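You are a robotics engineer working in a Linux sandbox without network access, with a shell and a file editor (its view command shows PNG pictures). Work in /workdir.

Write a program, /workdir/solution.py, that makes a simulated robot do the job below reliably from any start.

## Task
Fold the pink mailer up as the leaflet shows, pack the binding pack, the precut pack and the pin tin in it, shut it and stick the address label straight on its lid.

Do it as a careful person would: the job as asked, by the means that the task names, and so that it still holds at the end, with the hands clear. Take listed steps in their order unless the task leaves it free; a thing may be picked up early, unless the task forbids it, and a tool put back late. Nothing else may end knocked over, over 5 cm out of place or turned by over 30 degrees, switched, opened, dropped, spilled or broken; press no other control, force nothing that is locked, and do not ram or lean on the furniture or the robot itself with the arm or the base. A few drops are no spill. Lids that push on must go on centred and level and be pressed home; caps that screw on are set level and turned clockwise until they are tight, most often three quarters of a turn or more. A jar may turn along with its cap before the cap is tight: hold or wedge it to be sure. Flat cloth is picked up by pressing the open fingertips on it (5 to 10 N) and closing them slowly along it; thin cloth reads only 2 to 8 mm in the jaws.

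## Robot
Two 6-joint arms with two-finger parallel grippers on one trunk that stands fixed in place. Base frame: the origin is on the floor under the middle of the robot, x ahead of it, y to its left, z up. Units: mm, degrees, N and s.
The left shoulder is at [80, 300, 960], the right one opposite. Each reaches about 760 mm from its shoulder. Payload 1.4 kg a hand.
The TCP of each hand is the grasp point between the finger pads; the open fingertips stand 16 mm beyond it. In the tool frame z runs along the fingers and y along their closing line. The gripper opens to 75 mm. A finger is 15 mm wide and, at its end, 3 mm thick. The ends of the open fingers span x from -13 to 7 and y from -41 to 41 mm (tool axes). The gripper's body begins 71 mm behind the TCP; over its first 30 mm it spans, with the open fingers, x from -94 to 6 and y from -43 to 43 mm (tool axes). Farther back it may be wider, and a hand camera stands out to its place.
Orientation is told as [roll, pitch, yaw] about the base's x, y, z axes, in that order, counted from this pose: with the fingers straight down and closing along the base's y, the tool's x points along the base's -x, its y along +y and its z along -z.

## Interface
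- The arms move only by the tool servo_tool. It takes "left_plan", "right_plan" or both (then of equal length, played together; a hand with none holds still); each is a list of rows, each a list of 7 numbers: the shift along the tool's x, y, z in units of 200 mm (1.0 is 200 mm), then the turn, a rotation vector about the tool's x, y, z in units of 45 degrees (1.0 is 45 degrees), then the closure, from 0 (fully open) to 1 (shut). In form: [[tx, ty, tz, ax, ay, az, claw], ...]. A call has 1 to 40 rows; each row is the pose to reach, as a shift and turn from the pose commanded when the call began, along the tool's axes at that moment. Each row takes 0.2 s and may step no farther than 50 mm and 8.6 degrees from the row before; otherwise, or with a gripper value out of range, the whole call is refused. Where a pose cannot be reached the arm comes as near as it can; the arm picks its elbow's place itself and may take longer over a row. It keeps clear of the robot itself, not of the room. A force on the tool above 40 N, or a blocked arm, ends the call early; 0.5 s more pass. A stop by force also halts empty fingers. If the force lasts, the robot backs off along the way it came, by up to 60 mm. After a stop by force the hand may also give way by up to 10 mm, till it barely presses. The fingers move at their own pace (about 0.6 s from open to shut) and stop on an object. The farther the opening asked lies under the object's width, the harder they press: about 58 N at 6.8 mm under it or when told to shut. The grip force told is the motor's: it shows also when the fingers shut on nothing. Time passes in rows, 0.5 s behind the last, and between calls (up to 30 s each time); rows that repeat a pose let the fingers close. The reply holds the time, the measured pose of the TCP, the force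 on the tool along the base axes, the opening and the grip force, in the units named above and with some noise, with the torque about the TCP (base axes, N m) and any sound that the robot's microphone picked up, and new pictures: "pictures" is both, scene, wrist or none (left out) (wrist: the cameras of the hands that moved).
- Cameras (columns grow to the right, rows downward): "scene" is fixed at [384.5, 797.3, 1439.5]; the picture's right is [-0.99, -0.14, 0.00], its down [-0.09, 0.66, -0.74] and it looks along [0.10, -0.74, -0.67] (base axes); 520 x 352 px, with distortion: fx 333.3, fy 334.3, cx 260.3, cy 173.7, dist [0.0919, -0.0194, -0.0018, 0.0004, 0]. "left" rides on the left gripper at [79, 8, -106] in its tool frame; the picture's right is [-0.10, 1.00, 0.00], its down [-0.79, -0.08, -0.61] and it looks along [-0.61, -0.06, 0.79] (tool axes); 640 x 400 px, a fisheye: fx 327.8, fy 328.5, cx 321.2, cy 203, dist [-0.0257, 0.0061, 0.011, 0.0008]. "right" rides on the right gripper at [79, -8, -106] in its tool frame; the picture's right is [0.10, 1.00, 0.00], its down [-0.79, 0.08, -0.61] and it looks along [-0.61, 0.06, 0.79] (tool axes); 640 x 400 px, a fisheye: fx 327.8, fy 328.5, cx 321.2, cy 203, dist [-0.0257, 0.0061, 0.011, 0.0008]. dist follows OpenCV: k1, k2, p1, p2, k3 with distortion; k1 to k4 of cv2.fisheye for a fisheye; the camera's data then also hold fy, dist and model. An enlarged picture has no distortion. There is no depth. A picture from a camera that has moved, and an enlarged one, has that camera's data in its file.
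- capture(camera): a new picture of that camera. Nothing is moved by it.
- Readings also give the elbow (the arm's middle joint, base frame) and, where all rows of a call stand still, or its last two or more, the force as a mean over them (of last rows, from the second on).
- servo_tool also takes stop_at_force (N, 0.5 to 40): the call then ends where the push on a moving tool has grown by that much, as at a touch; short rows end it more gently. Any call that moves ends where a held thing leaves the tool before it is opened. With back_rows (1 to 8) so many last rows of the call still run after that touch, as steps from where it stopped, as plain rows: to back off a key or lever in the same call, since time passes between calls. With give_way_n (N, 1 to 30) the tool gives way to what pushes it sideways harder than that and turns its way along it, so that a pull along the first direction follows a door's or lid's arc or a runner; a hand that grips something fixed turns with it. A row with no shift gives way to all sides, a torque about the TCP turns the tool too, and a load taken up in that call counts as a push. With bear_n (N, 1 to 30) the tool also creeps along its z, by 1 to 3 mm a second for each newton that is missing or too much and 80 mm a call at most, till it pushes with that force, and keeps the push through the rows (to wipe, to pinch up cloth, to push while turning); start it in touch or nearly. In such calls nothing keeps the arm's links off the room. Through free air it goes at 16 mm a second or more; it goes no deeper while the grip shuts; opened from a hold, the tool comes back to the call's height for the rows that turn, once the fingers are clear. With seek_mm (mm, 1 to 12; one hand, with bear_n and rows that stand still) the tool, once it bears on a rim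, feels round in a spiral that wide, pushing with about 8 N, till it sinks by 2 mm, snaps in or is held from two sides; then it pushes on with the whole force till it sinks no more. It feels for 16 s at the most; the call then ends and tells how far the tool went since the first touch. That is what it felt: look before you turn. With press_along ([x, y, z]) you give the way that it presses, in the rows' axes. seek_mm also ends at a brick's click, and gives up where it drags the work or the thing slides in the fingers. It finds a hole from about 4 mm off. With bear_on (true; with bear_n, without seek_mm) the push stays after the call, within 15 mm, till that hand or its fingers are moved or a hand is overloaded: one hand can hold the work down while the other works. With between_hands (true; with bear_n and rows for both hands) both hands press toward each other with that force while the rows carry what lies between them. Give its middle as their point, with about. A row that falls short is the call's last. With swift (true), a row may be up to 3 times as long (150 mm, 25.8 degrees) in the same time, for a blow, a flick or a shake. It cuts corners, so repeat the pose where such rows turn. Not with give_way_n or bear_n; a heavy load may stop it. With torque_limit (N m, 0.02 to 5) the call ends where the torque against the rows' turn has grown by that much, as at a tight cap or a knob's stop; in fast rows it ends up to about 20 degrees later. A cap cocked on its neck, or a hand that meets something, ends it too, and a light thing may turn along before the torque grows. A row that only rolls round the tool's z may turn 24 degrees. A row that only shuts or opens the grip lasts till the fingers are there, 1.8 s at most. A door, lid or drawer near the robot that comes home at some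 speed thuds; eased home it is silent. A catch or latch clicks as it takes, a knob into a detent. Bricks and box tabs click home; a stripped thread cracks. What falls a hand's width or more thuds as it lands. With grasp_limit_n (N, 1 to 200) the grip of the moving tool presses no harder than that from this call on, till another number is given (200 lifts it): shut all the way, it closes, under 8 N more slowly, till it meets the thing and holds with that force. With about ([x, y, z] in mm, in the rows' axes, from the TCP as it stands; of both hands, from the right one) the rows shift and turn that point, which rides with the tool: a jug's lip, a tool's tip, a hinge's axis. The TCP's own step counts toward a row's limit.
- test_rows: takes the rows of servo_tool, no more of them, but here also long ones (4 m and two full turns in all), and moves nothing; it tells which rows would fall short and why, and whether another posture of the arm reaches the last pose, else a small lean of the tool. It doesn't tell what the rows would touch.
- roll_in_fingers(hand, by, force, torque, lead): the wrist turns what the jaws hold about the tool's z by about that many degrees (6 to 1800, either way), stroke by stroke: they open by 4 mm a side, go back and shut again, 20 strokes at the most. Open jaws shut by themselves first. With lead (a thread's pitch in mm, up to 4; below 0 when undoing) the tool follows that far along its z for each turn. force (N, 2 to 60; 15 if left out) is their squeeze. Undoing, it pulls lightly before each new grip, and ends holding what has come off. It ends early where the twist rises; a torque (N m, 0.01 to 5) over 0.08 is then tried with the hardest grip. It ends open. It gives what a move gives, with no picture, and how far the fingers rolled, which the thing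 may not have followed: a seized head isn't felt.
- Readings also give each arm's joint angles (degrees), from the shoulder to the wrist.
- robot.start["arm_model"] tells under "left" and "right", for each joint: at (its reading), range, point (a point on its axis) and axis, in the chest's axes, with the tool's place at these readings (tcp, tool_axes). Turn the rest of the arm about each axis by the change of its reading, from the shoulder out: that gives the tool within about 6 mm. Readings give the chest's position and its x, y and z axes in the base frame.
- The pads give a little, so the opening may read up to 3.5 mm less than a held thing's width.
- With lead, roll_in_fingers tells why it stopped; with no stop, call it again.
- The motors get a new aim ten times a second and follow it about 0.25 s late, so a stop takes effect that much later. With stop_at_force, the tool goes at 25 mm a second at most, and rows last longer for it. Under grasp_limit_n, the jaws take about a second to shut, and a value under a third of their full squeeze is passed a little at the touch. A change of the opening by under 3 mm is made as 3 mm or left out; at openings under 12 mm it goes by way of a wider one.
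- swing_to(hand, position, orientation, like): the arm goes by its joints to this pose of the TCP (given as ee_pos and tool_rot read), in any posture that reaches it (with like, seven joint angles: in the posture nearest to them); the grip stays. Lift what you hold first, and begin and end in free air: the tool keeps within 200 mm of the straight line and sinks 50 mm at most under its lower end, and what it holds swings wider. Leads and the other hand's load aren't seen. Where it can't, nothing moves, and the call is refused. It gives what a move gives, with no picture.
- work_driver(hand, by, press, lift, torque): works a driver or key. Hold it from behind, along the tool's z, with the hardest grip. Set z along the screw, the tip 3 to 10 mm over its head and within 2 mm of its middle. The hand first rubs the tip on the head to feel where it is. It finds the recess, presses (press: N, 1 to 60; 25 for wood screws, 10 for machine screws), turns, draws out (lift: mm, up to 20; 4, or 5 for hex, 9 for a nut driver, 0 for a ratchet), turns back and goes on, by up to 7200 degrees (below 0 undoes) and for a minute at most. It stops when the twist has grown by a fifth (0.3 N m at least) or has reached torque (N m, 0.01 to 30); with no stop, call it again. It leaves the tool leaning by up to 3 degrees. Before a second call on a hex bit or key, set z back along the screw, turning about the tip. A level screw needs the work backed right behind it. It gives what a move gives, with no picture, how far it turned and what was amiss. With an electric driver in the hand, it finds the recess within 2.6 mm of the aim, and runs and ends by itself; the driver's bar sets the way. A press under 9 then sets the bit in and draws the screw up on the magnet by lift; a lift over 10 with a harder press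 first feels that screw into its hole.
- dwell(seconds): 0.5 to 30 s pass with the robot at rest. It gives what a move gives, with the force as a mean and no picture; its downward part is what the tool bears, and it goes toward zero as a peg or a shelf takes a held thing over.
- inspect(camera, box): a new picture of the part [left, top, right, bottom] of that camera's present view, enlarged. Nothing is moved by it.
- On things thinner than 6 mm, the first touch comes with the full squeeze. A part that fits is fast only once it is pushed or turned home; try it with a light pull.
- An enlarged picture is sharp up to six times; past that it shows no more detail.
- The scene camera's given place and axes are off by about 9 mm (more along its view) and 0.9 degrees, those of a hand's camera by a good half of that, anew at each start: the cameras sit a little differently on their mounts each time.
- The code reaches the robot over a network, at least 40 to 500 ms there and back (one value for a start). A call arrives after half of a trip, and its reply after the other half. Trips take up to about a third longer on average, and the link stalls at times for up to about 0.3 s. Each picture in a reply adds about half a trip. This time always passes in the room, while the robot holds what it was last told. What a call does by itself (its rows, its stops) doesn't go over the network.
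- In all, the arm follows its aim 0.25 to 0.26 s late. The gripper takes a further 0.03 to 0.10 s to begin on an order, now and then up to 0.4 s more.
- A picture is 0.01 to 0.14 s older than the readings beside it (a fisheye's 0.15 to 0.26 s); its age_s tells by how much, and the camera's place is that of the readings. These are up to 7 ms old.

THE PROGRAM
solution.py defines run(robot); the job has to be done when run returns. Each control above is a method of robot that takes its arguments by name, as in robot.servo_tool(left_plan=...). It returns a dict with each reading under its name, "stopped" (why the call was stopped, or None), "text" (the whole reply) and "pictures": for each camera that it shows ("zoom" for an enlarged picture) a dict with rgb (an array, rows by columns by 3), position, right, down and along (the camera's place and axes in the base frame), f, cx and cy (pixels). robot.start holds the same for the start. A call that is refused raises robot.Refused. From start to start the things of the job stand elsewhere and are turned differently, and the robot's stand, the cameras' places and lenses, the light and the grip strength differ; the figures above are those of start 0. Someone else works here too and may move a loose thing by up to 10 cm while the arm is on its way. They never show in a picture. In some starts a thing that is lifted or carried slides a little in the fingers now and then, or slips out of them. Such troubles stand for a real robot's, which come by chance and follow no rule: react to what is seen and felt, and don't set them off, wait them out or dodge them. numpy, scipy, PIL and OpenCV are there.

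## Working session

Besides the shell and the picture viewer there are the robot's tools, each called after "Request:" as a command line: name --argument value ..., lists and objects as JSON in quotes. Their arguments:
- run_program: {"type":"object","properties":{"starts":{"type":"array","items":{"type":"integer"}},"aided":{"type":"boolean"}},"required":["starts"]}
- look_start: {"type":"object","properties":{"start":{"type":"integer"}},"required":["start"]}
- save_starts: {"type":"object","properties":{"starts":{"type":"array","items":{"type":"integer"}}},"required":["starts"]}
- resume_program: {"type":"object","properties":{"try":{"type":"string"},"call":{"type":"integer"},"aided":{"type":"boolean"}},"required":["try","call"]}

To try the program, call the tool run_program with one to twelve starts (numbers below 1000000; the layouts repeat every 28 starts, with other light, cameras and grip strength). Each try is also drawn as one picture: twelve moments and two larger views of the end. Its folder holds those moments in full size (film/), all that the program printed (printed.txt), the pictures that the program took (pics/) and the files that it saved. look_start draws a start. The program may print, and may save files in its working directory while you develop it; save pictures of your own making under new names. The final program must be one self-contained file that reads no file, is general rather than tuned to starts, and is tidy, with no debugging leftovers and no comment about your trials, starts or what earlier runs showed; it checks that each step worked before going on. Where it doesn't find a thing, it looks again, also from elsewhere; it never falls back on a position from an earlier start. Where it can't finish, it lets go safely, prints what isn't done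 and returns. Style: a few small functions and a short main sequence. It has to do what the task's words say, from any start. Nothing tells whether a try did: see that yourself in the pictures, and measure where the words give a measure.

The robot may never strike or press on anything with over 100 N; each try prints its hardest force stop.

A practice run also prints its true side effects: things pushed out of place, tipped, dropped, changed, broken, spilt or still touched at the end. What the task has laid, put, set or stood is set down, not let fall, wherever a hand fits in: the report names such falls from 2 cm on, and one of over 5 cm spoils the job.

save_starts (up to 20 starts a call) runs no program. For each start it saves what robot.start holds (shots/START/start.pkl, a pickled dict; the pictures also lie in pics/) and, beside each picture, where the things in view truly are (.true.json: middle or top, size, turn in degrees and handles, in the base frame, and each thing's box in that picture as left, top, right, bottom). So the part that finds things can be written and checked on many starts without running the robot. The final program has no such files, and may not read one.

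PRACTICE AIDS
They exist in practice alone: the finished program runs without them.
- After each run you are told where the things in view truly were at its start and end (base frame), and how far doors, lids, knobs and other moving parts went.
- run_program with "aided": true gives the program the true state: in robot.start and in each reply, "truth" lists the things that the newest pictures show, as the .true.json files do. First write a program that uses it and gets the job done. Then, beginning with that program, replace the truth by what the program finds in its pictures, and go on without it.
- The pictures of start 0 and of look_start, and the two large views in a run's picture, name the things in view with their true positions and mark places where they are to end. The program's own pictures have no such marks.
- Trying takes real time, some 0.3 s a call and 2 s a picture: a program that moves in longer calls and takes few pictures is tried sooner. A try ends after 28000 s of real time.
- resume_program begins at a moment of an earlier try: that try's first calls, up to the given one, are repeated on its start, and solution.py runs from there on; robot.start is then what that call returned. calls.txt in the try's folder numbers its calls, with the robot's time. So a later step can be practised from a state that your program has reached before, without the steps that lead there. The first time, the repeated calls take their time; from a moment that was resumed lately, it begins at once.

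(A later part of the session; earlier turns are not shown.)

```bash
cd /workdir && cat final/d_rig.py final/e_view.py
```

```text
# ---------------------------------------------------------------- moving the hands

class Hand(Arm):
    """One arm with its gripper. Poses are true ones; its flaws tell how they differ from the motors' readings."""

    def __init__(self, rig, name, side):
        super().__init__(side)
        self.rig, self.name = rig, name
        self.motors, self.flaws = Arm(side), np.zeros(18)
        self.aim, self.gap = self.reading(), self.opening()
        self.camera = inv(self.aim) @ camera_pose(rig.reply['pictures'][name])
        self.home = at((70, 540 * side, 955), lean(88 * side, 0))
        self.hold, self.grip, self.load = None, EYE, None

    @property
    def other(self):
        return self.rig.hand(-self.side)

    def reading(self):
        turn = Rotation.from_euler('xyz', self.rig.reply[self.name + '_tool_rot'], degrees=True)
        return pose(self.rig.reply[self.name + '_ee_pos'], turn.as_matrix() @ DOWN)

    def opening(self):
        return self.rig.reply[self.name + '_finger_gap']

    def joints(self, motor_pose=None):
        q = self.motors.solve(self.reading() if motor_pose is None else motor_pose)[0]
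        return q + slack(q, self.flaws)

    def motor_joints(self, q):
        return q - slack(q - slack(q, self.flaws), self.flaws)

    def margin(self, q):
        return self.motors.margin(self.motor_joints(q))

    def shapes(self, q):
        """The arm's balls as they truly lie, and as the robot, which keeps clear of itself, believes them to."""
        return np.stack([self.balls(q), self.motors.balls(self.motor_joints(q))], -3)

    def room(self, q, gap, things, load=0):
        """How far the arm and its load stay from the table and from a tree of points, and how far from the stand."""
        fingers = [(0, y, z) for y in (gap / 2 + 2, -gap / 2 - 2) for z in (10, -20)] + [(-45, 0, -35), (0, 0, 10)]
        shapes, radii = self.shapes(q), np.r_[RADII[1:], 7, 12, 7, 12, 20, load or -99]
        centres = np.concatenate([shapes[..., 0, 1:, :], apply(self.forward(q), fingers)], -2)
        away = np.minimum(things.query(centres, distance_upper_bound=150)[0], 150)
        return (centres[..., 2] - TABLE - radii).min(-1), (away - radii).min(-1), stand_gap(shapes)

    def pose(self):
        return self.forward(self.joints())

    def target(self):
        return self.forward(self.joints(self.aim))

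    def motor_pose(self, T):
        q, margin = self.solve(T)
        if margin < -4:
            raise Failed(f'the {self.name} hand cannot reach its work')
        return self.motors.forward(self.motor_joints(q))

    def move(self, *stops, **options):
        return self.rig.move({self: stops}, **options)

    def set_gap(self, gap, hold=2, **options):
        return self.move((self.target(), gap), hold=hold, **options)

    def pinch(self, force):
        """Shuts the fingers where they are; returns the thickness of what they hold."""
        self.set_gap(0, hold=6, grasp_limit_n=force)
        return self.opening()

    def settle(self):
        """Tells the robot the aimed pose outright, so that small steps do not add up to an error."""
        turn = Rotation.from_matrix(self.aim[:3, :3] @ DOWN).as_euler('xyz', degrees=True)
        try:
            self.rig.call('swing_to', hand=self.name, position=self.aim[:3, 3].tolist(), orientation=turn.tolist())
        except self.rig.robot.Refused:
            pass

    def steer(self, stops, frame=EYE, push=None, limit=4, within=99, point=TIP, **options):
        """Follows stops (pose, gap, directions); the push along the directions grows until the tool keeps up."""
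        push = np.zeros(len(stops[0][2])) if push is None else push
        for T, gap, ways in stops:
            for _ in range(4):
                F = frame() if callable(frame) else frame
                D = np.asarray(ways) @ F[:3, :3].T
                self.move((self.loaded(F @ T, push @ D, point), gap), **options)
                lag = D @ (apply(F @ T, point) - apply(self.pose(), point))
                push = push + 0.7 * np.linalg.solve(D @ self.compliance(F @ T, point) @ D.T, lag)
                push *= min(1, limit / (norm(push) + 1e-9))
                if norm(lag) < within:
                    break
        return push

    def reach(self, T, within=2, **options):
        self.steer([(T, self.gap, XYZ)], limit=3, within=within, hold=1, **options)

    def travel(self, T, gap=None, load=0):
        """Goes through free air to T, round whatever is in the way; load is the radius of what the hand carries."""
        gap = self.gap if gap is None else gap
        postures = find_route(self, self.joints(self.aim), self.solve(T)[0], max(gap, self.gap), load)
        self.move(*[(P, gap) for P in self.forward(postures[1:-1])], (T, gap), step=45, careful=load > 0)
        self.settle()

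    def rests(self):
        return norm(change(self.target(), self.home)) < 30

    def rest(self):
        if not self.rests():
            self.travel(self.home)


def slack(q, flaws):
    return flaws[:6] + flaws[12:] * np.radians(q - Q_MIDDLE)


class Rig:
    """The robot, and what it knows of its workplace."""

    def __init__(self, robot):
        self.robot, self.reply, self.heard = robot, robot.start, ''
        self.hands = self.left, self.right = Hand(self, 'left', 1), Hand(self, 'right', -1)
        self.scene = View(robot.start['pictures']['scene'])
        self.scene_flaws, self.trunk_flaws = np.zeros(6), np.zeros(3)
        self.tints, self.sightings = {}, []
        self.box = self.bench = None
        self.packs, self.places = new_packs(), {}

    def hand(self, side):
        return self.left if side > 0 else self.right

    def loose_packs(self):
        return [pack for pack in self.packs if pack.T is not None]

    def things(self, *but):
        """A tree of points on all that stands in the hands' way."""
        known = [self.box, self.bench, *self.loose_packs()]
        points = np.vstack([(0, 0, 0)] + [thing.points() for thing in known if thing and thing not in but])
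        return cKDTree(points[abs(points[:, 2] - TABLE) > 5])

    def call(self, tool, **arguments):
        reply = getattr(self.robot, tool)(**arguments)
        if 'left_ee_pos' in reply:
            self.reply = reply
        self.heard += reply.get('heard') or ''
        return reply

    def rest(self):
        for hand in self.hands:
            hand.rest()

    def wait(self, seconds):
        self.call('dwell', seconds=seconds)

    def move(self, paths, step=25, hold=0, careful=False, **options):
        """Moves hands together along their stops, each a pose or (pose, gap); careful: a lost hold is a failure."""
        ends = {}
        for hand, stops in paths.items():
            stops = [s if isinstance(s, tuple) else (s, hand.gap) for s in stops]
            ends[hand] = [(hand.motor_pose(T), gap) for T, gap in stops]
        rows = in_rows(ends, step, hold)
        for _ in range(40):
            count = self.play({hand: r[:40] for hand, r in rows.items()}, options)
            lost = self.reply['stopped']
            if lost:
                kept = {hand: [(hand.aim, hand.gap)] * len(next(iter(rows.values()))) for hand in self.hands}
                for hand in self.hands:
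                    hand.aim = hand.reading()
                if careful or 'held thing' not in lost:
                    raise Failed(lost)
                rows = in_rows({hand: r[count - 1:] for hand, r in (kept | rows).items()}, 45, 0)
            else:
                rows = {hand: r[count:] for hand, r in rows.items()}
            if not all(rows.values()):
                return

    def play(self, rows, options):
        """Plays up to 40 rows; returns how many were begun."""
        plans = {}
        for hand, stops in rows.items():
            steps = change(hand.aim, np.array([T for T, _ in stops])) / (200, 200, 200, 45, 45, 45)
            plans[hand.name + '_plan'] = np.c_[steps, [np.clip(1 - gap / 75, 0, 1) for _, gap in stops]].tolist()
            hand.aim, hand.gap = stops[-1]
        reply = self.call('servo_tool', **plans, **options)
        for hand in rows:
            if any(key.startswith(hand.name + ' hand out of reach') for key in reply):
                hand.aim = hand.reading()
                raise Failed(f'the {hand.name} hand fell short of its way')
        words = (reply['stopped'] or '').split()
        return int(words[words.index('row') + 1].rstrip(':')) if 'row' in words else len(stops)


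def in_rows(ends, step, hold):
    """Cuts the hands' stops into rows that are short enough for the robot."""
    starts = {hand: [(hand.aim, hand.gap)] + stops[:-1] for hand, stops in ends.items()}
    legs = {hand: change(*(np.array([T for T, _ in stops]) for stops in (starts[hand], ends[hand]))) for hand in ends}
    turn = 8.4 if step > 40 else 7
    counts = np.max([np.maximum(norm(d[:, :3]) / step, norm(d[:, 3:]) / turn) for d in legs.values()], 0).astype(int) + 1
    rows = {hand: [(T @ nudge(d * i / n), gap + (last - gap) * i / n)
                   for (T, gap), (_, last), d, n in zip(starts[hand], ends[hand], legs[hand], counts) for i in range(1, n + 1)]
            for hand in ends}
    return {hand: r + r[-1:] * hold for hand, r in rows.items()}


def find_route(hand, first, last, gap, load):
    """Postures that lead from one to another, clear of the table, what is on it, the stand and the other arm."""
    things, other = hand.rig.things(), hand.other.shapes(hand.other.joints())

    def judge(vias):
        ends = [first, *np.clip(vias, Q_LOW + 8, Q_HIGH - 8).reshape(-1, 6), last]
        q = np.vstack([first] + [np.linspace(a, b, int(abs(b - a).max() / 3.5) + 2)[1:] for a, b in zip(ends, ends[1:])])
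        room, tool = np.min([*hand.room(q, gap, things, load), arm_gap(hand.shapes(q), other)], 0), hand.forward(q)
        wanted = np.minimum(*(room[k] + 0.2 * norm(tool[:, :3, 3] - tool[k, :3, 3]) for k in (0, -1)))
        return (room - np.minimum(wanted, 25)).min(), q

    drawn, chance = vec(0, -22, 8, 10, 0, 0), np.random.default_rng(0)
    plain = [np.empty((0, 6)), [first + drawn, last + drawn], [first + drawn], [last + drawn]]
    wider = ([q + k * drawn + chance.normal(0, 5 * k, 6) * (1, 0.6, 1.5, 2, 2, 2) for q in (first, last)]
             for k in np.linspace(0.5, 3, 150))
    best = (-np.inf, None)
    for vias in itertools.chain(plain, wider):
        best = max(best, judge(np.array(vias)), key=lambda route: route[0])
        if best[0] > -4:
            break
    return best[1]


# ---------------------------------------------------------------- pictures

def camera_pose(picture):
    u, _, vt = np.linalg.svd(np.column_stack([picture['right'], picture['down'], picture['along']]))
    return pose(picture['position'], u @ vt)


class View:
    """A picture with its lens; T is the camera's pose."""

    def __init__(self, picture):
        self.rgb, self.T = picture['rgb'], camera_pose(picture)
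        self.focus = vec(picture['f'], picture.get('fy') or picture['f'])
        self.centre = vec(picture['cx'], picture['cy'])
        self.fisheye = picture.get('model') == 'fisheye'
        self.lens = picture.get('dist', np.zeros(5))

    def project(self, points):
        p = (points - self.T[:3, 3]) @ self.T[:3, :3]
        k = self.lens
        if self.fisheye:
            angle = np.arctan2(norm(p[..., :2]), p[..., 2])
            xy = unit(p[..., :2]) * (angle * np.polyval([*k[3::-1], 1], np.minimum(angle ** 2, 1.8)))[..., None]
        else:
            xy = p[..., :2] / np.maximum(p[..., 2:], 1)
            r2 = np.minimum((xy ** 2).sum(-1, keepdims=True), 2)
            xy = xy * (np.polyval([k[4], k[1], k[0], 1], r2) + 2 * xy @ [[k[3]], [k[2]]]) + r2 * (k[3], k[2])
        return np.float32(xy * self.focus + self.centre)

    def sample(self, image, pixels, outside=0):
        """The image's values at these pixels (an array of rows of them)."""
        return cv2.remap(image, pixels, None, cv2.INTER_LINEAR, borderValue=outside)

    def develop(self, tint, hands):
        """Takes the colour cast out, and marks what is pink, what the arms leave clear and what is not dark either."""
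        self.colour = cv2.GaussianBlur(np.float32(self.rgb / tint), (0, 0), 0.7)
        self.light = self.colour.mean(2)
        self.red, self.blue = ((self.colour[..., k] - self.colour[..., 1]) / (self.light + 20) for k in (0, 2))
        self.pink = np.min([self.red + self.blue, 4 * self.blue + 0.25, 2.5 * self.red], 0)
        self.bright = np.percentile(self.light, 80)
        self.clear = np.ones(self.light.shape, np.float32)
        for hand in hands:
            self.hide(hand.balls(hand.joints())[-8:], RADII[-8:])
        lit = self.light > np.where(self.pink > PINK, 0.2, 0.4) * self.bright
        self.open = self.clear * cv2.erode(np.float32(lit), np.ones((3, 3)))
        return self

    def hide(self, balls, radii):
        away = norm(balls - self.T[:3, 3])
        ahead = (balls - self.T[:3, 3]) @ self.T[:3, 2] > np.maximum(0.3 * away, 2 * radii)
        pixels, sizes = np.int32(self.project(balls)).tolist(), self.focus[0] * (2.4 * radii + 8) / away
        for k in np.flatnonzero(ahead[1:] & ahead[:-1]):
            cv2.line(self.clear, pixels[k], pixels[k + 1], 0, int(sizes[k:k + 2].max()))

    def plan(self, image, points):
        """The image's values at a grid of points; 0 where they are not in view."""
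        return self.sample(image, self.project(points))


def tint_of(rgb):
    """The colour cast of a picture, from its bright and nearly grey parts."""
    pixels = cv2.blur(np.float32(rgb), (3, 3))[::4, ::4].reshape(-1, 3) + 4
    red, _, blue = np.log(pixels / pixels[:, 1:2]).T
    grey = (pixels[:, 1] > 90) & (pixels.max(1) < 250) & (red + blue < 0.1) & (abs(red - 0.1) < 0.2) & (blue > -0.4)
    if grey.sum() < 50:
        return vec(1.1, 1, 0.9)
    return np.exp([np.median(red[grey]), 0, np.percentile(blue[grey], 65)])


def photograph(rig, camera, reply):
    """The reply's picture, from where the camera truly is."""
    view = View(next(iter(reply['pictures'].values())))
    if camera == 'scene':
        view.T = rig.scene.T @ nudge(rig.scene_flaws) @ inv(rig.scene.T) @ view.T
    else:
        hand = getattr(rig, camera)
        view.T = hand.pose() @ hand.camera @ nudge(hand.flaws[6:12])
    return view.develop(rig.tints.setdefault(camera, tint_of(view.rgb)), rig.hands)


def hand_view(hand):
    hand.move(hand.target(), hold=2)
    return photograph(hand.rig, hand.name, hand.rig.call('capture', camera=hand.name))


def scene_view(rig, points=None):
    """The scene camera's picture, enlarged about these points if any are given."""
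    if points is None:
        return photograph(rig, 'scene', rig.call('capture', camera='scene'))
    pixels, size = rig.scene.project(points), rig.scene.rgb.shape[1::-1]
    low, high = np.clip(pixels.min(0) - 20, 0, np.subtract(size, 60)), np.clip(pixels.max(0) + 20, 60, size)
    return photograph(rig, 'scene', rig.call('inspect', camera='scene', box=np.int32([*low, *high]).tolist()))
```

```bash
cd /workdir && cat final/f_see.py final/g_calibrate.py
```

```text
# ---------------------------------------------------------------- seeing the mailer

PINK = 0.12
VIEW_SPREAD = np.repeat([1.2, 0.3], 3)
LYING_SPREAD = (10, 10, 0.7, 1, 1, 5)


def search(views, images, points, weights, places, yaws):
    """The pose on the table at which the images' values at the points, weighted, add up highest, and that sum."""
    best = (-np.inf, None)
    for yaw in yaws:
        poses = lying(*places.T, yaw)
        scores = sum(v.sample(image, v.project(apply(poses, points))) for v, image in zip(views, images)) @ weights
        best = max(best, (scores.max(), poses[scores.argmax()]), key=lambda found: found[0])
    return best[::-1]


def search_near(views, images, points, weights, M, span, turn, count=7):
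    steps = np.linspace(-1, 1, count)
    return search(views, images, points, weights, M[:2, 3] + span * grid(steps, steps), yaw_of(M) + turn * steps)


def search_mailer(views, angles, M, span, turn):
    """Roughly where the mailer is, if it is within a span and a turn of M."""
    images = [(np.float32(v.pink > PINK) - 0.6) * v.open for v in views]
    points = surface(angles)[::7]
    weights = np.ones(len(points))
    places = M[:2, 3] + grid(*[np.linspace(-span, span, 7 + span // 15)] * 2)
    M = search(views, images, points, weights, places, yaw_of(M) + np.linspace(-turn, turn, 3 + turn // 4))[0]
    return search_near(views, images, points, weights, M, 20, 8, 9)[0]


def first_hits(frames, eye, rays):
    """The nearest panel that each ray meets (-1: none), and how far away."""
    back = inv(frames)
    origin, way = apply(back, eye)[:, None], unit(rays) @ np.swapaxes(back[:, :3, :3], 1, 2)
    far = (1 - origin[..., 2]) / (way[..., 2] + 1e-12)
    far[(far < 0) | (panel_at(origin + far[..., None] * way) != np.arange(len(frames))[:, None])] = np.inf
    return np.where(np.isfinite(far.min(0)), far.argmin(0), -1), far.min(0)


class Edges:
    """The mailer's edges that a view should show, and where it does show them, within a reach in mm."""

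    def __init__(self, view, frames, panels, reach):
        self.eye = view.T[:3, 3]
        self.predict(view, frames, np.flatnonzero(np.isin(RIM_PANEL, panels)), reach < 7)
        self.found, self.planes = np.zeros(0, bool), np.zeros((0, 3))
        if len(self.index):
            self.match(view, reach)

    def predict(self, view, frames, index, with_inner):
        panel = RIM_PANEL[index]
        points, normal = placed(frames, panel, RIM[index]), frames[panel, :3, 2]
        out = placed(frames, panel, (RIM + RIM_OUT)[index]) - points
        rays = points - self.eye
        across = np.cross(unit(rays), np.cross(normal, out))
        facing = (unit(across) * out).sum(1)
        length, across = norm(across), unit(across) * np.sign(facing)[:, None]
        beyond, far = first_hits(frames, self.eye, rays + 2.5 * across)
        marked = (abs((frames[beyond, :3, 2] * normal).sum(1)) < 0.9) | (abs(far - norm(rays)) > 15)
        shown = (first_hits(frames, self.eye, rays - 1.5 * out)[0] == panel) & (abs(facing) > 0.1)
        shown &= (beyond < 0) | (marked & with_inner)
        shown &= (view.sample(view.open, view.project(points)[None])[0] > 0.9) & (unit(rays) @ view.T[:3, 2] > 0.3)
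        self.index, self.points, self.across, self.outer = index[shown], points[shown], across[shown], beyond[shown] < 0
        self.pixel = norm(rays[shown]) / view.focus[0]
        self.weight = length[shown] * np.where(self.outer, 1, 0.4)

    def match(self, view, reach):
        n = int(reach / np.median(self.pixel)) + 1
        offsets = np.arange(-n - 3, n + 4) * self.pixel[:, None]
        pixels = view.project(self.points[:, None] + offsets[..., None] * self.across[:, None])
        colour, pink, seen = (view.sample(image, pixels) for image in (view.colour, view.pink, view.open))
        contrast = norm(colour[:, 2:] - colour[:, :-2]) / (colour[:, 1:-1].mean(2) + 20)
        before, here, after = contrast[:, 1:-3], contrast[:, 2:-2], contrast[:, 3:-1]
        fits = (pink[:, :-6] > PINK) & ((pink[:, 6:] < PINK) == self.outer[:, None]) & (seen[:, :-6] * seen[:, 6:] > 0.9)
        fits &= (here > 0.07) & (here >= before) & (here > after)
        best = np.arange(len(fits)), (fits * np.minimum(here, 0.3) * (1 - 0.6 * abs(np.linspace(-1, 1, 2 * n + 1)))).argmax(1)
        shift = 0.5 * (after - before)[best] / np.maximum((2 * here - before - after)[best], 1e-6)
        self.found = fits[best]
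        self.offset = offsets[:, 3:-3][best] + np.clip(shift, -0.5, 0.5) * self.pixel
        rays = self.points - self.eye
        self.planes = self.across - unit(rays) * (self.offset / norm(rays))[:, None]

    def misses(self, frames):
        """How far the found edges lie from those of these frames."""
        index = self.index[self.found]
        return ((placed(frames, RIM_PANEL[index], RIM[index]) - self.eye) * self.planes[self.found]).sum(1)

    def score(self):
        return self.weight @ (self.found - 0.4)


class Estimate:
    """The mailer's pose and angles that fit the views best, given a guess and how far off it may be."""

    def __init__(self, views, M, angles, spread, doubts, reach=12, suspects=()):
        self.views, self.guess, self.names = views, (M, angles), list(doubts)
        self.spread = np.r_[spread, list(doubts.values()), np.tile(VIEW_SPREAD, len(views) * (len(views) > 1))]
        self.x = np.zeros(len(self.spread))
        unsure = [name for name in NAMES if doubts.get(name, 0) > 6]
        for near in (reach, reach / 1.5, reach / 2.5):
            self.refine(panels_without(unsure), near)
        for k, name in enumerate(unsure):
            self.scan(name, panels_without(unsure[k + 1:]))
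        for name in suspects:
            self.scan(name, panels_without([]))
        for near in (5, 3.5, 2.5, 2):
            self.refine(panels_without([]), near)
        self.M, self.angles = self.state(self.x)
        self.doubts = dict(zip(self.names, np.sqrt(np.diag(self.covariance))[6:]))
        found = np.concatenate([e.found[e.outer] for e in self.edges])
        self.seen, self.agreement = found.sum(), found.sum() / (len(found) + 1e-9)

    def state(self, x):
        M, angles = self.guess
        return M @ nudge(x[:6]), angles | {name: angles[name] + d for name, d in zip(self.names, x[6:])}

    def frames(self, x):
        """The panels' poses for each view; each of several views may be a little off."""
        M, angles = self.state(x)
        shifts = x[6 + len(self.names):].reshape(-1, 6)
        return M @ (nudge(shifts) if len(shifts) else EYE[None])[:, None] @ folded(angles)

    def scan(self, name, panels):
        """Tries one crease at all angles, and takes the best as the guess."""
        k, (M, angles) = 6 + self.names.index(name), self.guess
        moved = np.setdiff1d(panels, panels_without([name]))
        step = 220 / np.ptp(RIM[np.isin(RIM_PANEL, moved)] @ (*PANELS[name][2], 0)).clip(40)

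        def score(turn):
            frames = self.frames(np.where(np.arange(len(self.x)) == k, turn, self.x))
            odds = 4 * np.log1p((turn / self.spread[k]) ** 2)
            return sum(Edges(v, own, moved, 2.5).score() for v, own in zip(self.views, frames)) - odds

        turn = max(np.arange(-70 if name == 'lid' or 'ear' in name else -10, 135, step) - angles[name], key=score)
        self.guess, self.x[k] = (M, angles | {name: angles[name] + turn}), 0

    def refine(self, panels, reach):
        self.edges = [Edges(v, frames, panels, reach) for v, frames in zip(self.views, self.frames(self.x))]
        noise = np.concatenate([np.hypot(e.pixel, 0.8)[e.found] for e in self.edges])
        weight = np.concatenate([e.weight[e.found] for e in self.edges]) / noise ** 2
        tries = map(self.frames, self.x + 0.01 * np.eye(len(self.x) + 1, len(self.x), -1))
        misses = np.array([np.concatenate(list(map(Edges.misses, self.edges, frames))) for frames in tries])
        J, step = (misses[1:] - misses[0]) / 0.01, 0 * self.x
        for _ in range(6):
            trust = weight / (1 + ((misses[0] + step @ J) / np.maximum(reach / 4, 0.7 * noise)) ** 2)
            self.covariance = inv(J * trust @ J.T + np.diag(self.spread ** -2))
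            step = -self.covariance @ (J * trust @ misses[0] + self.x / self.spread ** 2)
        self.x = self.x + step


def panels_without(names):
    """The panels that hang on none of these creases."""
    kept = [None]
    for name, panel in PANELS.items():
        if name not in names and panel[0] in kept:
            kept.append(name)
    return [NAMES.index(name) for name in kept[1:]]


def look(rig, *hands):
    """Brings what is known of the lying mailer up to date; returns the views taken for it."""
    box = rig.box
    doubts = {name: box.doubts.get(name, 1.5) for name in box.free if name in box.doubts or abs(box.angles[name]) > 5}
    views = [scene_view(rig, box.points())] + [hand_view(hand) for hand in hands]
    seen = Estimate(views, box.M, box.angles, LYING_SPREAD, doubts)
    if seen.agreement < 0.7 or seen.seen < 40:
        views += [scene_view(rig)] + [hand_view(hand) for hand in rig.hands if hand not in hands and not hand.rests()]
        if seen.agreement < 0.55 or seen.seen < 40:
            views += [view for hand in rig.hands if hand.rests() for view in glances(hand, 1)]
        guesses = box.M, search_mailer(views, box.angles, box.M, 120, 36)
        seen = max((Estimate(views, M, box.angles, LYING_SPREAD, doubts) for M in guesses), key=lambda e: e.seen)
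    if seen.agreement < 0.8:
        anew = Estimate(views, lying(*seen.M[:2, 3], yaw_of(seen.M)), seen.angles, LYING_SPREAD,
                        dict.fromkeys(box.free, 3), suspects=box.free)
        seen = anew if anew.seen > 1.1 * seen.seen and anew.agreement > seen.agreement + 0.08 else seen
    if seen.agreement < 0.45 or seen.seen < 30:
        raise Failed('the mailer does not look as it should')
    M = lying(*seen.M[:2, 3], yaw_of(seen.M))
    for hand in rig.hands:
        if hand.hold:
            hand.grip = inv(M) @ box.M @ hand.grip
    box.M, box.angles = M, seen.angles
    box.doubts = {name: doubt for name, doubt in seen.doubts.items() if doubt > 1.5}
    note_look(rig, seen)
    return views


# ---------------------------------------------------------------- calibrating on the flat blank

FLAW_SPREAD = np.repeat([3, 3, 0.7, 1], [6, 3, 3, 6])
SPREADS = np.r_[FLAW_SPREAD, FLAW_SPREAD, 12, 12, 25, 1, 1, 1, 5, 1, 1]
SIGHTING_NOISE = np.diag(np.repeat([0.6, 0.15], 3) ** 2)
FLAT = Mailer(EYE).angles


def mailer_in(view, angles, M, span, turn):
    return Estimate([view], search_mailer([view], angles, M, span, turn), angles, np.repeat([25, 5], 3), {}, 20)


def sight_blank(rig, view, hand):
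    """Notes how the blank lies before a camera."""
    seen = mailer_in(view, FLAT, rig.box.M, 45, 8)
    if seen.seen > 60 and seen.agreement > 0.7:
        weights = np.linalg.cholesky(inv(seen.covariance + SIGHTING_NOISE)).T
        q = hand.motor_joints(hand.joints()) if hand else np.zeros(6)
        rig.sightings.append((hand.side if hand else 0, q, inv(view.T) @ seen.M, weights))
        fit_flaws(rig)


def fit_flaws(rig):
    """Finds the flaws of arms, cameras and trunk, and the blank's place, that explain the sightings."""
    sides, q, seen, weights = map(np.array, zip(*rig.sightings))

    def adopt(x):
        rig.left.flaws, rig.right.flaws, rig.scene_flaws, rig.trunk_flaws, place = np.split(x, (18, 36, 42, 45))
        rig.left.trunk = rig.right.trunk = pose(960 * UP) @ nudge(np.r_[0, 0, rig.trunk_flaws, 0]) @ pose(-960 * UP)
        rig.box.M = lying(*place)

    def misfit(x):
        adopt(x)
        cameras = np.tile(rig.scene.T @ nudge(rig.scene_flaws), (len(q), 1, 1))
        for hand in rig.hands:
            own = q[sides == hand.side]
            cameras[sides == hand.side] = hand.forward(own + slack(own, hand.flaws)) @ hand.camera @ nudge(hand.flaws[6:12])
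        return np.r_[(weights @ change(seen, inv(cameras) @ rig.box.M)[..., None]).ravel(), x[:45] / SPREADS]

    start = np.r_[rig.left.flaws, rig.right.flaws, rig.scene_flaws, rig.trunk_flaws, rig.box.M[:2, 3], yaw_of(rig.box.M)]
    adopt(least_squares(misfit, start, loss='soft_l1', f_scale=2, max_nfev=8).x)


def viewpoints(hand, count):
    """Tool poses, as unlike as may be, from which the hand's camera sees the mailer well."""
    def some(low, high):
        return chance.uniform(low, high, 3000)

    chance = np.random.default_rng(0)
    R = lean(hand.side * some(-130, 40), some(0, 55), some(-110, 110))
    targets = apply(hand.rig.box.M, np.c_[some(-60, 60), some(0, 110), some(0, 0)])
    T = at(targets - (R @ hand.camera[:3, 2]) * some(240, 380)[:, None], R, hand.camera[:3, 3])
    q, margin = hand.solve(T)
    shapes = hand.shapes(q)
    balls = shapes[:, 0]
    good = (margin > 10) & ((balls[..., 2] - RADII).min(1) > TABLE + 105) & (balls[..., 0].max(1) < 590)
    good &= (stand_gap(shapes) > 40) & ((R @ hand.camera[:3, 2])[:, 2] < -0.6) & (abs(balls[:, :12, 1]).max(1) < 400)
    good &= hand.room(q, 75, cKDTree(hand.rig.box.points()))[1] > 50
    good[good] = arm_gap(shapes[good], hand.other.shapes(hand.other.joints())) > 60
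    T, q = T[good], q[good] * (1.5, 2, 1.5, 1, 1, 0.7)
    chosen = [norm(q - q.mean(0)).argmin()] if good.any() else []
    while len(chosen) < min(count, len(q)):
        chosen.append(norm(q[:, None] - q[chosen]).min(1).argmax())
    tour = chosen[:1]
    while len(tour) < len(chosen):
        tour.append(min(set(chosen) - set(tour), key=lambda k: norm(q[k] - q[tour[-1]])))
    return T[tour]


def glances(hand, count):
    """Views of the mailer from a free hand, one after another; then the hand goes to its rest."""
    for T in viewpoints(hand, count):
        hand.travel(T, 75)
        yield hand_view(hand)
    hand.rest()


def overviews(rig):
    """Views of the whole table, one after another: from the scene camera, then from the hands held high."""
    yield scene_view(rig)
    for hand in rig.hands:
        for x, y, towards in ((330, 300, 0), (330, 330, -80), (350, 90, 40)):
            hand.travel(at((x, y * hand.side, 955), lean(towards * hand.side, 0)), 75)
            yield hand_view(hand)
        hand.rest()


def find_mailer(rig, angles, agreement):
    """Looks for the mailer all over the table; returns its pose."""
    for view in overviews(rig):
        seen = max((mailer_in(view, angles, lying(440, 40, yaw), 280, 20) for yaw in range(0, 360, 45)),
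                   key=lambda e: e.seen * e.agreement ** 2)
        if seen.seen > 160 * agreement and seen.agreement > agreement:
            heart = apply(seen.M, HEART)
            heart += (heart - view.T[:3, 3]) * (heart[2] - TABLE) / (view.T[2, 3] - heart[2])
            return lying(*heart[:2], yaw_of(seen.M)) @ pose(-HEART)
    raise Failed('the mailer was not found')


def calibrate(rig, count=12):
    """Looks at the flat blank from many postures, to learn where the hands and cameras truly are."""
    for _ in range(3):
        rig.rest()
        rig.box, rig.sightings = Mailer(find_mailer(rig, FLAT, 0.75)), []
        rig.rest()
        sight_blank(rig, scene_view(rig, rig.box.points()), None)
        for hand in rig.hands:
            for view in glances(hand, count):
                sight_blank(rig, view, hand)
        again = Estimate([scene_view(rig, rig.box.points())], rig.box.M, FLAT, (1, 1, 0.5, 0.1, 0.1, 0.3), {}, 5)
        if again.agreement > 0.6 and len(rig.sightings) > 1.5 * count:
            return
    raise Failed('the hands could not be calibrated on the blank')
```

```bash
cd /workdir && cat final/h_bench.py final/i_poses.py final/j_plan.py
```

```text
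# ---------------------------------------------------------------- seeing the table and the packs

CELL = 4


def level(xs, ys, z=TABLE):
    """A grid of points at one height, with a row for each x."""
    return grid(xs, ys, [z]).reshape(len(xs), len(ys), 3)


def front_edge(views, xs, ys, slopes):
    """The line x = a + b y along which the light table gives way to the dark floor."""
    drop, points = 0, level(xs, ys)
    for view in views:
        on, off = (view.plan(view.light, points + d * X) for d in (1.5, -1.5))
        bare = view.plan(view.open * (view.pink < PINK), points + 6 * X) * (view.plan(view.open, points - 6 * X) < 0.1)
        drop = drop + bare * (off > 0) * np.maximum(on - off, 0) / view.bright
    rows = np.clip(np.arange(len(xs))[:, None] + np.rint(slopes[:, None, None] * ys).astype(int), 0, len(xs) - 1)
    scores = cv2.GaussianBlur(drop[rows, np.arange(len(ys))].sum(2), (5, 1), 1)
    slope, x = np.unravel_index(scores.argmax(), scores.shape)
    return vec(xs[x], slopes[slope])


def plain(view, points):
    """Whether the view shows bare table or flat card at the points."""
    colour = cv2.blur(view.plan(view.colour, points), (2, 2))
    contrast = cv2.morphologyEx(colour, cv2.MORPH_GRADIENT, np.ones((3, 3))).max(2) / (colour.mean(2) + 20)
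    good = (contrast < 0.09) & (view.plan(view.open, points) > 0.9) & (view.plan(view.blue, points) > -0.45)
    return cv2.erode(np.uint8(good), np.ones((3, 3))) > 0


class Bench:
    """The table: its front edge, its left end and the outline of what stands on it."""

    def __init__(self, views, loose):
        self.edge = front_edge(views, np.arange(150, 420), np.arange(-400, 400, 5), np.linspace(-0.05, 0.05, 21))
        self.frame = lying(self.edge[0], 0, -np.degrees(self.edge[1]))
        self.end = self.find_end(views)
        cells = apply(self.frame, level(np.arange(50, 560, CELL), np.arange(-600, 680, CELL), 0))
        taken = ~np.any([plain(view, cells) for view in views], 0) & (abs(self.inside(cells)[1]) > 24)
        taken &= cKDTree(loose[:, :2]).query(cells[..., :2])[0] > 22
        self.feet = cells[cv2.erode(np.uint8(taken), np.ones((3, 3))) > 0]
        self.tree = cKDTree(self.feet[:, :2])

    def find_end(self, views):
        """The dark seam between the table and the bench beside it."""
        ys = np.arange(180, 620, 2)
        points, seam = apply(self.frame, level(np.arange(20, 380, 10), ys, 0)), 0
        for view in views:
            light = [view.plan(view.light, points + d * Y) for d in (0, 12, -12)]
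            seam = seam + np.clip((np.minimum(*light[1:]) - light[0]) / view.bright, 0, 0.4).sum(0)
        return ys[seam.argmax()]

    def add_feeder(self, L):
        """Puts the feeder's own outline, with the label's free end, in the place of its rough one."""
        parts = (range(-60, 61, CELL), range(-21, 100, CELL)), (range(-30, 31, CELL), range(-45, -21, CELL))
        feeder = apply(L, np.vstack([grid(*part, [0]) for part in parts]))
        self.feet = np.vstack([self.feet[cKDTree(feeder).query(self.feet)[0] > 30], feeder])
        self.tree = cKDTree(self.feet[:, :2])

    def inside(self, points):
        """How far the points lie from the table's front edge and from its left end."""
        local = apply(inv(self.frame), points)
        return local[..., 0], self.end - local[..., 1]

    def room(self, points):
        return np.minimum(self.tree.query(points[..., :2], distance_upper_bound=100)[0], 100)

    def points(self):
        return np.vstack([self.feet[k::7] + height * UP for k, height in enumerate((15, 35, 55, 75))])


class Pack:
    """One of the things to pack: its size, a test for its hue and, once seen, its pose."""

    def __init__(self, name, size, hue, coloured_sides, side, slot, across, rake):
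        self.name, self.size, self.hue, self.T = name, vec(*size), hue, None
        self.side, self.slot, self.across, self.rake = side, slot, across, rake
        self.corners = grid((-0.47, 0.47), (-0.46, 0.46), (0.9, 0.3) if coloured_sides else (1,)) * size

    def shows(self, view):
        return np.float32(self.hue(view)) * view.clear

    def points(self):
        return apply(self.T, grid(*[np.linspace(-0.5, 0.5, 5)] * 2, (0.8,)) * self.size)

    def width(self, grasp):
        return abs(grasp[..., :2, 1]) @ self.size[:2]

    def find(self, views, centre, span):
        """Looks for the pack within a span of the centre; returns whether the views show it."""
        points = level(*(np.arange(c - s, c + s, CELL) for c, s in zip(centre, span)), TABLE + 14)
        share = sum(cv2.blur(view.plan(self.shows(view), points), (17, 17)) for view in views)
        return share.max() > 0.12 and self.measure(views, points.reshape(-1, 3)[share.argmax()])

    def measure(self, views, spot):
        """Fits the pack's outline to that of its colour near a spot; returns whether it fits."""
        ways = rot(UP, np.arange(0, 360, 15))[:, 0]
        points = level(*(np.arange(c - 70, c + 70) for c in spot[:2]), TABLE + self.size[2])
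        eyes, extents = [], []
        for view in views:
            mask = cv2.morphologyEx(view.plan(self.shows(view), points), cv2.MORPH_OPEN, np.ones((3, 3))) > 0.5
            if mask.sum() > 300:
                eyes.append(view.T[:3, 3])
                extents.append((points[mask] @ ways.T).max(0))
        if not eyes:
            return False
        eyes = np.array(eyes)[:, None]

        def misfit(x):
            corners = apply(lying(*x), self.corners)
            seen = eyes + (corners - eyes) * (points[0, 0, 2] - eyes[..., 2:]) / (corners - eyes)[..., 2:]
            return ((seen @ ways.T).max(1) - extents).ravel()

        fit = min((least_squares(misfit, (*spot[:2], yaw), loss='soft_l1', f_scale=1.5) for yaw in range(0, 180, 30)),
                  key=lambda result: result.cost)
        miss = np.percentile(abs(fit.fun).reshape(len(eyes), -1), 80, 1).min()
        if miss < 7:
            before = 0 if self.T is None else yaw_of(self.T)
            self.T = lying(*fit.x[:2], before + wrapped(fit.x[2] - before, 90 if self.size[0] == self.size[1] else 180))
        return miss < 7


def is_blue(view):
    return (view.blue > 0.2) & (view.red < 0.03)


def is_yellow(view):
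    return (view.blue < -0.45) & (view.red > 0.05) & (view.red < -view.blue)


def is_teal(view):
    return (view.red < -0.17) & (view.blue < 0.12)


def new_packs():
    """The packs, each with its hand, its slot (u, v, the hand's heading), the headings to take it at and the rake."""
    return [Pack('binding pack', (80, 40, 16), is_blue, True, -1, (8, 4, 90), (0, 180), 20),
            Pack('pin tin', (60, 36, 16), is_yellow, True, 1, (52.5, 2, 0), (90, 270), 26),
            Pack('precut pack', (52, 52, 17), is_teal, False, 1, (-46.5, 2, 0), (0, 90, 180, 270), 10)]


def find_pack(rig, pack, views=()):
    """Looks for a pack all over the table: in these views, then in new ones."""
    def found(views):
        return pack.find(views, (490, 60), (290, 570))

    if not (views and found(views)) and not any(found([view]) for view in overviews(rig)):
        raise Failed(f'the {pack.name} was not found')


def survey(rig):
    views = list(overviews(rig))
    for pack in rig.packs:
        find_pack(rig, pack, views)
    rig.bench = Bench(views, np.vstack([thing.points() for thing in (rig.box, *rig.packs)]))
    rig.bench.add_feeder(find_label(rig))
    rig.rest()


# ---------------------------------------------------------------- the hands' poses, in the mailer's frame

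def aimed(side, towards, tilt, roll, rake=0):
    """An orientation of the left hand (side 1), or its mirror image."""
    return lean(90 - side * (90 - towards), tilt, side * roll, rake)


def grip_on(panel, angles, point, towards, flip):
    """The jaws about a panel, with their tips at a point of it and heading along it."""
    return panel_frame(panel, angles) @ at(vec(*point, 1), axes(vec(cos(towards), sin(towards), 0), flip * UP))


def side_name(side):
    return 'left ' if side > 0 else 'right '


CORNER = vec(-210, 35, 1)
FLOOR_PRESS = at(vec(-30, 40, 2), lean(-75, 25, 90))
FIRST_GRIP = grip_on('front', {'front': 88}, (-40, -90), 70, 1)
FRONT_GRIP = grip_on('front', {'front': 88}, (62, -90), 115, -1)
FRONT = Crease('front', -40, {})


def under_front(depth, height=7):
    return at(FRONT.point(61 - depth, height), lean(90, 52, -90, 30))


def front_stop(angle, behind=4):
    radius, tilt = (np.interp(angle, (10, 45, 90, 140), keys) for keys in ((45, 42, 42, 46), (52, 48, 30, 20)))
    return at(FRONT.arc(angle, radius, behind), lean(90, tilt, -90, 30)), 0, [FRONT.way(angle + 90), FRONT.way(angle)]


def wall_grip(side, height=25):
    return at(Crease(side_name(side) + 'outer', -12, {}).point(-2.4, height), aimed(side, 0, 0, 90, 25))


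def wall_press(side):
    return at(Crease(side_name(side) + 'outer', -12, {}).point(-1.5, 63), aimed(side, 0, 18, 90, 25))


def tipped(side, roll, pitch, pivot=150):
    """The mailer with one side and its back raised."""
    return about(side * pivot * X, side * Y, roll) @ about(-58.5 * Y, X, pitch)


def hanging(share):
    """The blank as the hand on its front wall tips it, and as it then hangs, since that wall's crease gives."""
    held = tipped(1, 16 * share, 5 * share)
    return held, held @ nudge(share * vec(0, 0, -7.5, -5, 0, 0))


def lid_grip(back, lid):
    return grip_on('lid', {'back': back, 'lid': lid}, (-55, 212), -13, -1)


BACK_FOLD = [(45, 0), (55, -10), (65, -22), (75, -35), (90, -50), (105, -60), (120, -68), (135, -74), (150, -80), (162, -84),
             (171, -88)]


def ear_stop(side, wall, angles, angle, radius=40, behind=5):
    crease = Crease(f'{side_name(side)}{wall} ear', -90.5 if wall == 'front' else 74.5, angles)
    attitude = (-12, 45, 15) if wall == 'front' else vec(-8, 50, 80) + vec(45, -5, 25) * max(angle, 0) / 150
    return at(crease.arc(angle, radius, behind), aimed(side, *attitude)), 0, [crease.way(angle + 90)]


def ear_entry(side, wall, angles, angle):
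    """The poses that bring the fingers behind an ear."""
    T = ear_stop(side, wall, angles, angle, *((48, 20) if angle < 30 else (40, 14)))[0]
    return np.array([lifted(backed(T, 55), 40), backed(T, 45), T])


# The side wall's way up and over: the angles of its outer and inner part, where the finger meets the inner part,
# the hand's tilt and rake, its gap, and how far the pad lies from the finger's outside.
ROLL_KEYS = np.array([(14, 3, 42, 50, 0, 0, 3), (26, 10, 41, 50, 3, 0, 3), (45, 20, 38, 50, 5, 0, 3),
                      (90, 45, 33, 36, 20, 10, 3), (90, 62, 35, 20, 24, 62, 2), (90, 90, 40, 15, 25, 60, 1.5),
                      (90, 130, 47, 5, 25, 54, 0), (90, 165, 53, 2, 25, 26, 0)])


def roll_stop(side, outer, inner, radius, tilt, rake, gap, lead):
    crease = Crease(side_name(side) + 'outer', -12, {})
    along, across = crease.way(outer + inner), crease.way(outer + inner + 90)
    p = crease.arc(outer, 62) + 4.7 * crease.way(outer + inner / 2) + radius * along - 1.5 * across
    return at(p, aimed(side, 0, tilt, 90, rake), finger(-side * (gap / 2 + lead))), gap, [across, along]


def beside_wall(side, out, height):
    return at(Crease(side_name(side) + 'outer', -12, {}).point(out, height), aimed(side, 0, 50, 90))


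def slot(pack):
    u, v, towards = pack.slot
    return at(vec(u, v, 8), lean(towards, pack.rake))


def open_box(lid, tuck=0):
    return dict.fromkeys(NAMES[1:], 90) | {'lid': lid, 'tuck': tuck, 'left wing': 0, 'right wing': 0}


def lid_clamp(lid):
    return grip_on('lid', open_box(lid), (-60, 165), -12, -1)


def tuck_clamp(lid, tuck):
    return grip_on('tuck', open_box(lid, tuck), (24, 252), -110, 1)


def astride(crease, flip, dip, rake, angle, slack, radius, behind):
    """One finger's end on a flap of the lid, the other finger behind the crease."""
    R = axes(-crease.way(dip), flip * crease.way(dip + 90)) @ rot(Y, rake)
    gap = np.clip(radius * (sin(angle - dip) + max(cos(angle - dip) * sin(dip) / cos(dip), 0)) + 2 + slack, 20, 74)
    return at(crease.arc(angle, radius, behind), R, finger(flip * gap / 2)), gap, [crease.way(angle + 90), crease.way(angle)]


def flap_stop(name, angles, angle, slack=26):
    along, *attitude = {'tuck': (25, 1, -5, -27), 'right wing': (174, 1, 18, 12), 'left wing': (174, -1, 18, 12)}[name]
    return astride(Crease(name, along, angles), *attitude, angle, slack, 42, np.interp(angle, (0, 90), (6, 1)))


def flap_entry(name, angles):
    """The poses and gaps that bring the fingers behind a flap."""
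    T, gap, _ = flap_stop(name, angles, angles[name] - 23)
    return [(pose(90 * X) @ T if name == 'tuck' else backed(T, 50), gap), (T, gap)]


def hook_stop(lid, tuck, slack, behind=1):
    tilt, radius = np.interp(lid, (-8, 1, 21, 33, 45, 72), (16, 11, 6, 6, 17, 46)), np.interp(lid, (21, 72), (36, 30))
    return *astride(Crease('tuck', 25, open_box(lid)), 1, tilt - lid, -18, tuck, slack, radius, behind)[:2], XYZ


def lid_press(lid):
    """The rear finger on the lid, the other one beyond its front edge."""
    tilt, gap = (np.interp(lid, (73, 75, 78, 83, 90), keys) for keys in ((33, 22, 12, 3, 0), (40, 46, 52, 55, 55)))
    R = rot(X, tilt) @ axes(-UP, -Y) @ rot(Y, -18)
    return at(apply(panel_frame('lid', open_box(lid)), (25, 208, -0.5)), R, finger(-gap / 2)), gap, XYZ


def label_grasp(roll):
    return at(vec(0, -31, 0), lean(90, 60, roll))


def label_stop(roll, height):
    """The hand at a height over the label's place, with the far end of the hanging label over its own."""
    return pose((0, 76 - np.sqrt(76 ** 2 - min(height, 40) ** 2), height)) @ label_grasp(roll)


def label_press(u, v):
    return at(vec(u, v, LID), lean(-15, 25, 0, 20))


# ---------------------------------------------------------------- choosing where to work

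NOTHING = cKDTree([(0, 0, 0)])


def ease(hand, T, gap, things):
    """How well a hand can take up these poses: 1 is with room to spare, below 0 is not at all."""
    q, margin = hand.solve(T)
    _, room, stand = hand.room(q, gap, things)
    return np.min([margin / 10, room / 15, stand / 20], 0)


class Stage:
    """A piece of work: the mailer's usual place for it, its shapes, and the poses that both hands take up together."""

    def __init__(self, usual, shapes, pairs, rule=None):
        self.usual, self.rule = vec(*usual), rule or supported
        self.outline = np.vstack([placed(folded(angles), RIM_PANEL[::4], RIM[::4]) for angles in shapes])
        self.pairs = pairs

    def ease(self, rig, M):
        things = cKDTree(rig.bench.points())
        room = rig.bench.room(apply(M, self.outline)) + np.maximum(self.outline[:, 2] - 90, 0)
        scores = [self.rule(rig.bench, M), (room.min(-1) - 8) / 20 - (room < 8).sum(-1) / 10]
        for pair in self.pairs:
            poses = [(hand, M @ T) for hand, T in zip(rig.hands, pair) if T is not None]
            scores += [ease(hand, T, 30, things) for hand, T in poses]
            if len(poses) == 2:
                scores.append(arm_gap(*(hand.shapes(hand.solve(T)[0]) for hand, T in poses)) / 20)
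        return np.min(scores, 0)

    def place(self, rig):
        best = self.usual
        for steps, counts in (((14, 40, 8), (8, 4, 2)), ((4, 14, 3), (2, 2, 2))) * 2:
            tries = best + steps * grid(*(range(-n, n + 1) for n in counts))
            scores = np.concatenate([self.ease(rig, lying(*part.T)) for part in np.array_split(tries, 4)])
            best = tries[(np.minimum(scores, 1.2) - norm((tries - self.usual) / (900, 1500, 150))).argmax()]
        return lying(*best)

    def space(self, rig, M):
        """Points of the mailer and the hands that come low over the table."""
        points = [apply(M, self.outline), apply(M, surface(FLAT)[abs(SURFACE[:, 1]) < 60])]
        for hand, T in ((h, T) for pair in self.pairs for h, T in zip(rig.hands, pair) if T is not None):
            points.append(hand.balls(hand.solve(M @ T)[0]) - np.outer(RADII, UP))
        points = np.vstack(points)
        return points[points[:, 2] < TABLE + 35]


def supported(bench, M):
    """The mailer's floor lies on the table."""
    front, left = bench.inside(apply(M, grid((-70, 70), (-58, 58), [0])))
    return np.minimum(front, left).min(-1) / 10


def overhanging(bench, M):
    """The left wall's corner hangs over the table's edge, far enough to tip the blank by."""
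    return np.minimum(1.4 - abs(bench.inside(apply(M, CORNER))[0] + 24) / 7, 1.6 - abs(yaw_of(inv(bench.frame) @ M) - 13) / 5)


def side_stage(side, usual, holder, shape):
    stops = [*ear_entry(side, 'front', shape, 0)[1:], *ear_entry(side, 'back', shape, -45)]
    stops += [ear_stop(side, wall, shape, angle)[0] for wall, angle in (('front', 150), ('back', 0), ('back', 150))]
    stops += [beside_wall(side, 150, 12), wall_grip(side, 12)]
    stops += [roll_stop(side, *key)[0] for key in ROLL_KEYS[2:7]]
    return Stage(usual, [shape], [(T, holder)[::side] for T in stops])


def lid_stage(usual):
    forward, upright, clamp = open_box(15), open_box(-8, 70), tuck_clamp(-8, 70)

    def wrapping(name, angles):
        return [flap_entry(name, angles)[0][0], flap_stop(name, angles, 0)[0], flap_stop(name, angles, 150)[0]]

    pairs = [(lifted(slot(pack), height), None)[::pack.side] for pack in new_packs() for height in (0, 100)]
    pairs += [(backed(lid_clamp(-42), 30), None)] + [(lid_clamp(15), T) for T in wrapping('tuck', forward)]
    pairs += [(lid_clamp(-8), T) for T in wrapping('right wing', upright)] + [(T, clamp) for T in wrapping('left wing', upright)]
    pairs += [(None, lifted(hook_stop(-8, 70, 18)[0], 25))]
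    pairs += [(label_press(0, 25), pose((0, -way, LID)) @ label_stop(roll, 13)) for roll in (90, -90) for way in (0, 22)]
    return Stage(usual, [open_box(-42)], pairs)


def stages():
    walls = {'front': 88, 'back': 88, 'lid': -40}
    left_wall = {'left ' + name: 90 for name in ('front ear', 'back ear', 'outer', 'top', 'inner')}
    held, raised = hanging(1)
    return {
        'front': Stage((460, 20, 13), [FLAT], [(None, under_front(-45, 30)), (None, under_front(-20))]
                       + [(FLOOR_PRESS, front_stop(angle)[0]) for angle in (20, 90, 140)] + [(None, FIRST_GRIP)], overhanging),
        'back': Stage((405, 10, -62), [{'front': 88}],
                      [(backed(raised @ lid_grip(0, 0), way), held @ FRONT_GRIP) for way in (0, 90)]
                      + [(lid_grip(*key), FRONT_GRIP) for key in BACK_FOLD[::2]]),
        'left': side_stage(1, (450, 50, -72), FRONT_GRIP, walls),
        'right': side_stage(-1, (450, -20, -104), wall_grip(1), walls | left_wall),
        'lid': lid_stage((425, -40, -77))}


STAGES = stages()


def plan(rig):
    survey(rig)
    rig.places = {name: stage.place(rig) for name, stage in STAGES.items()}
```

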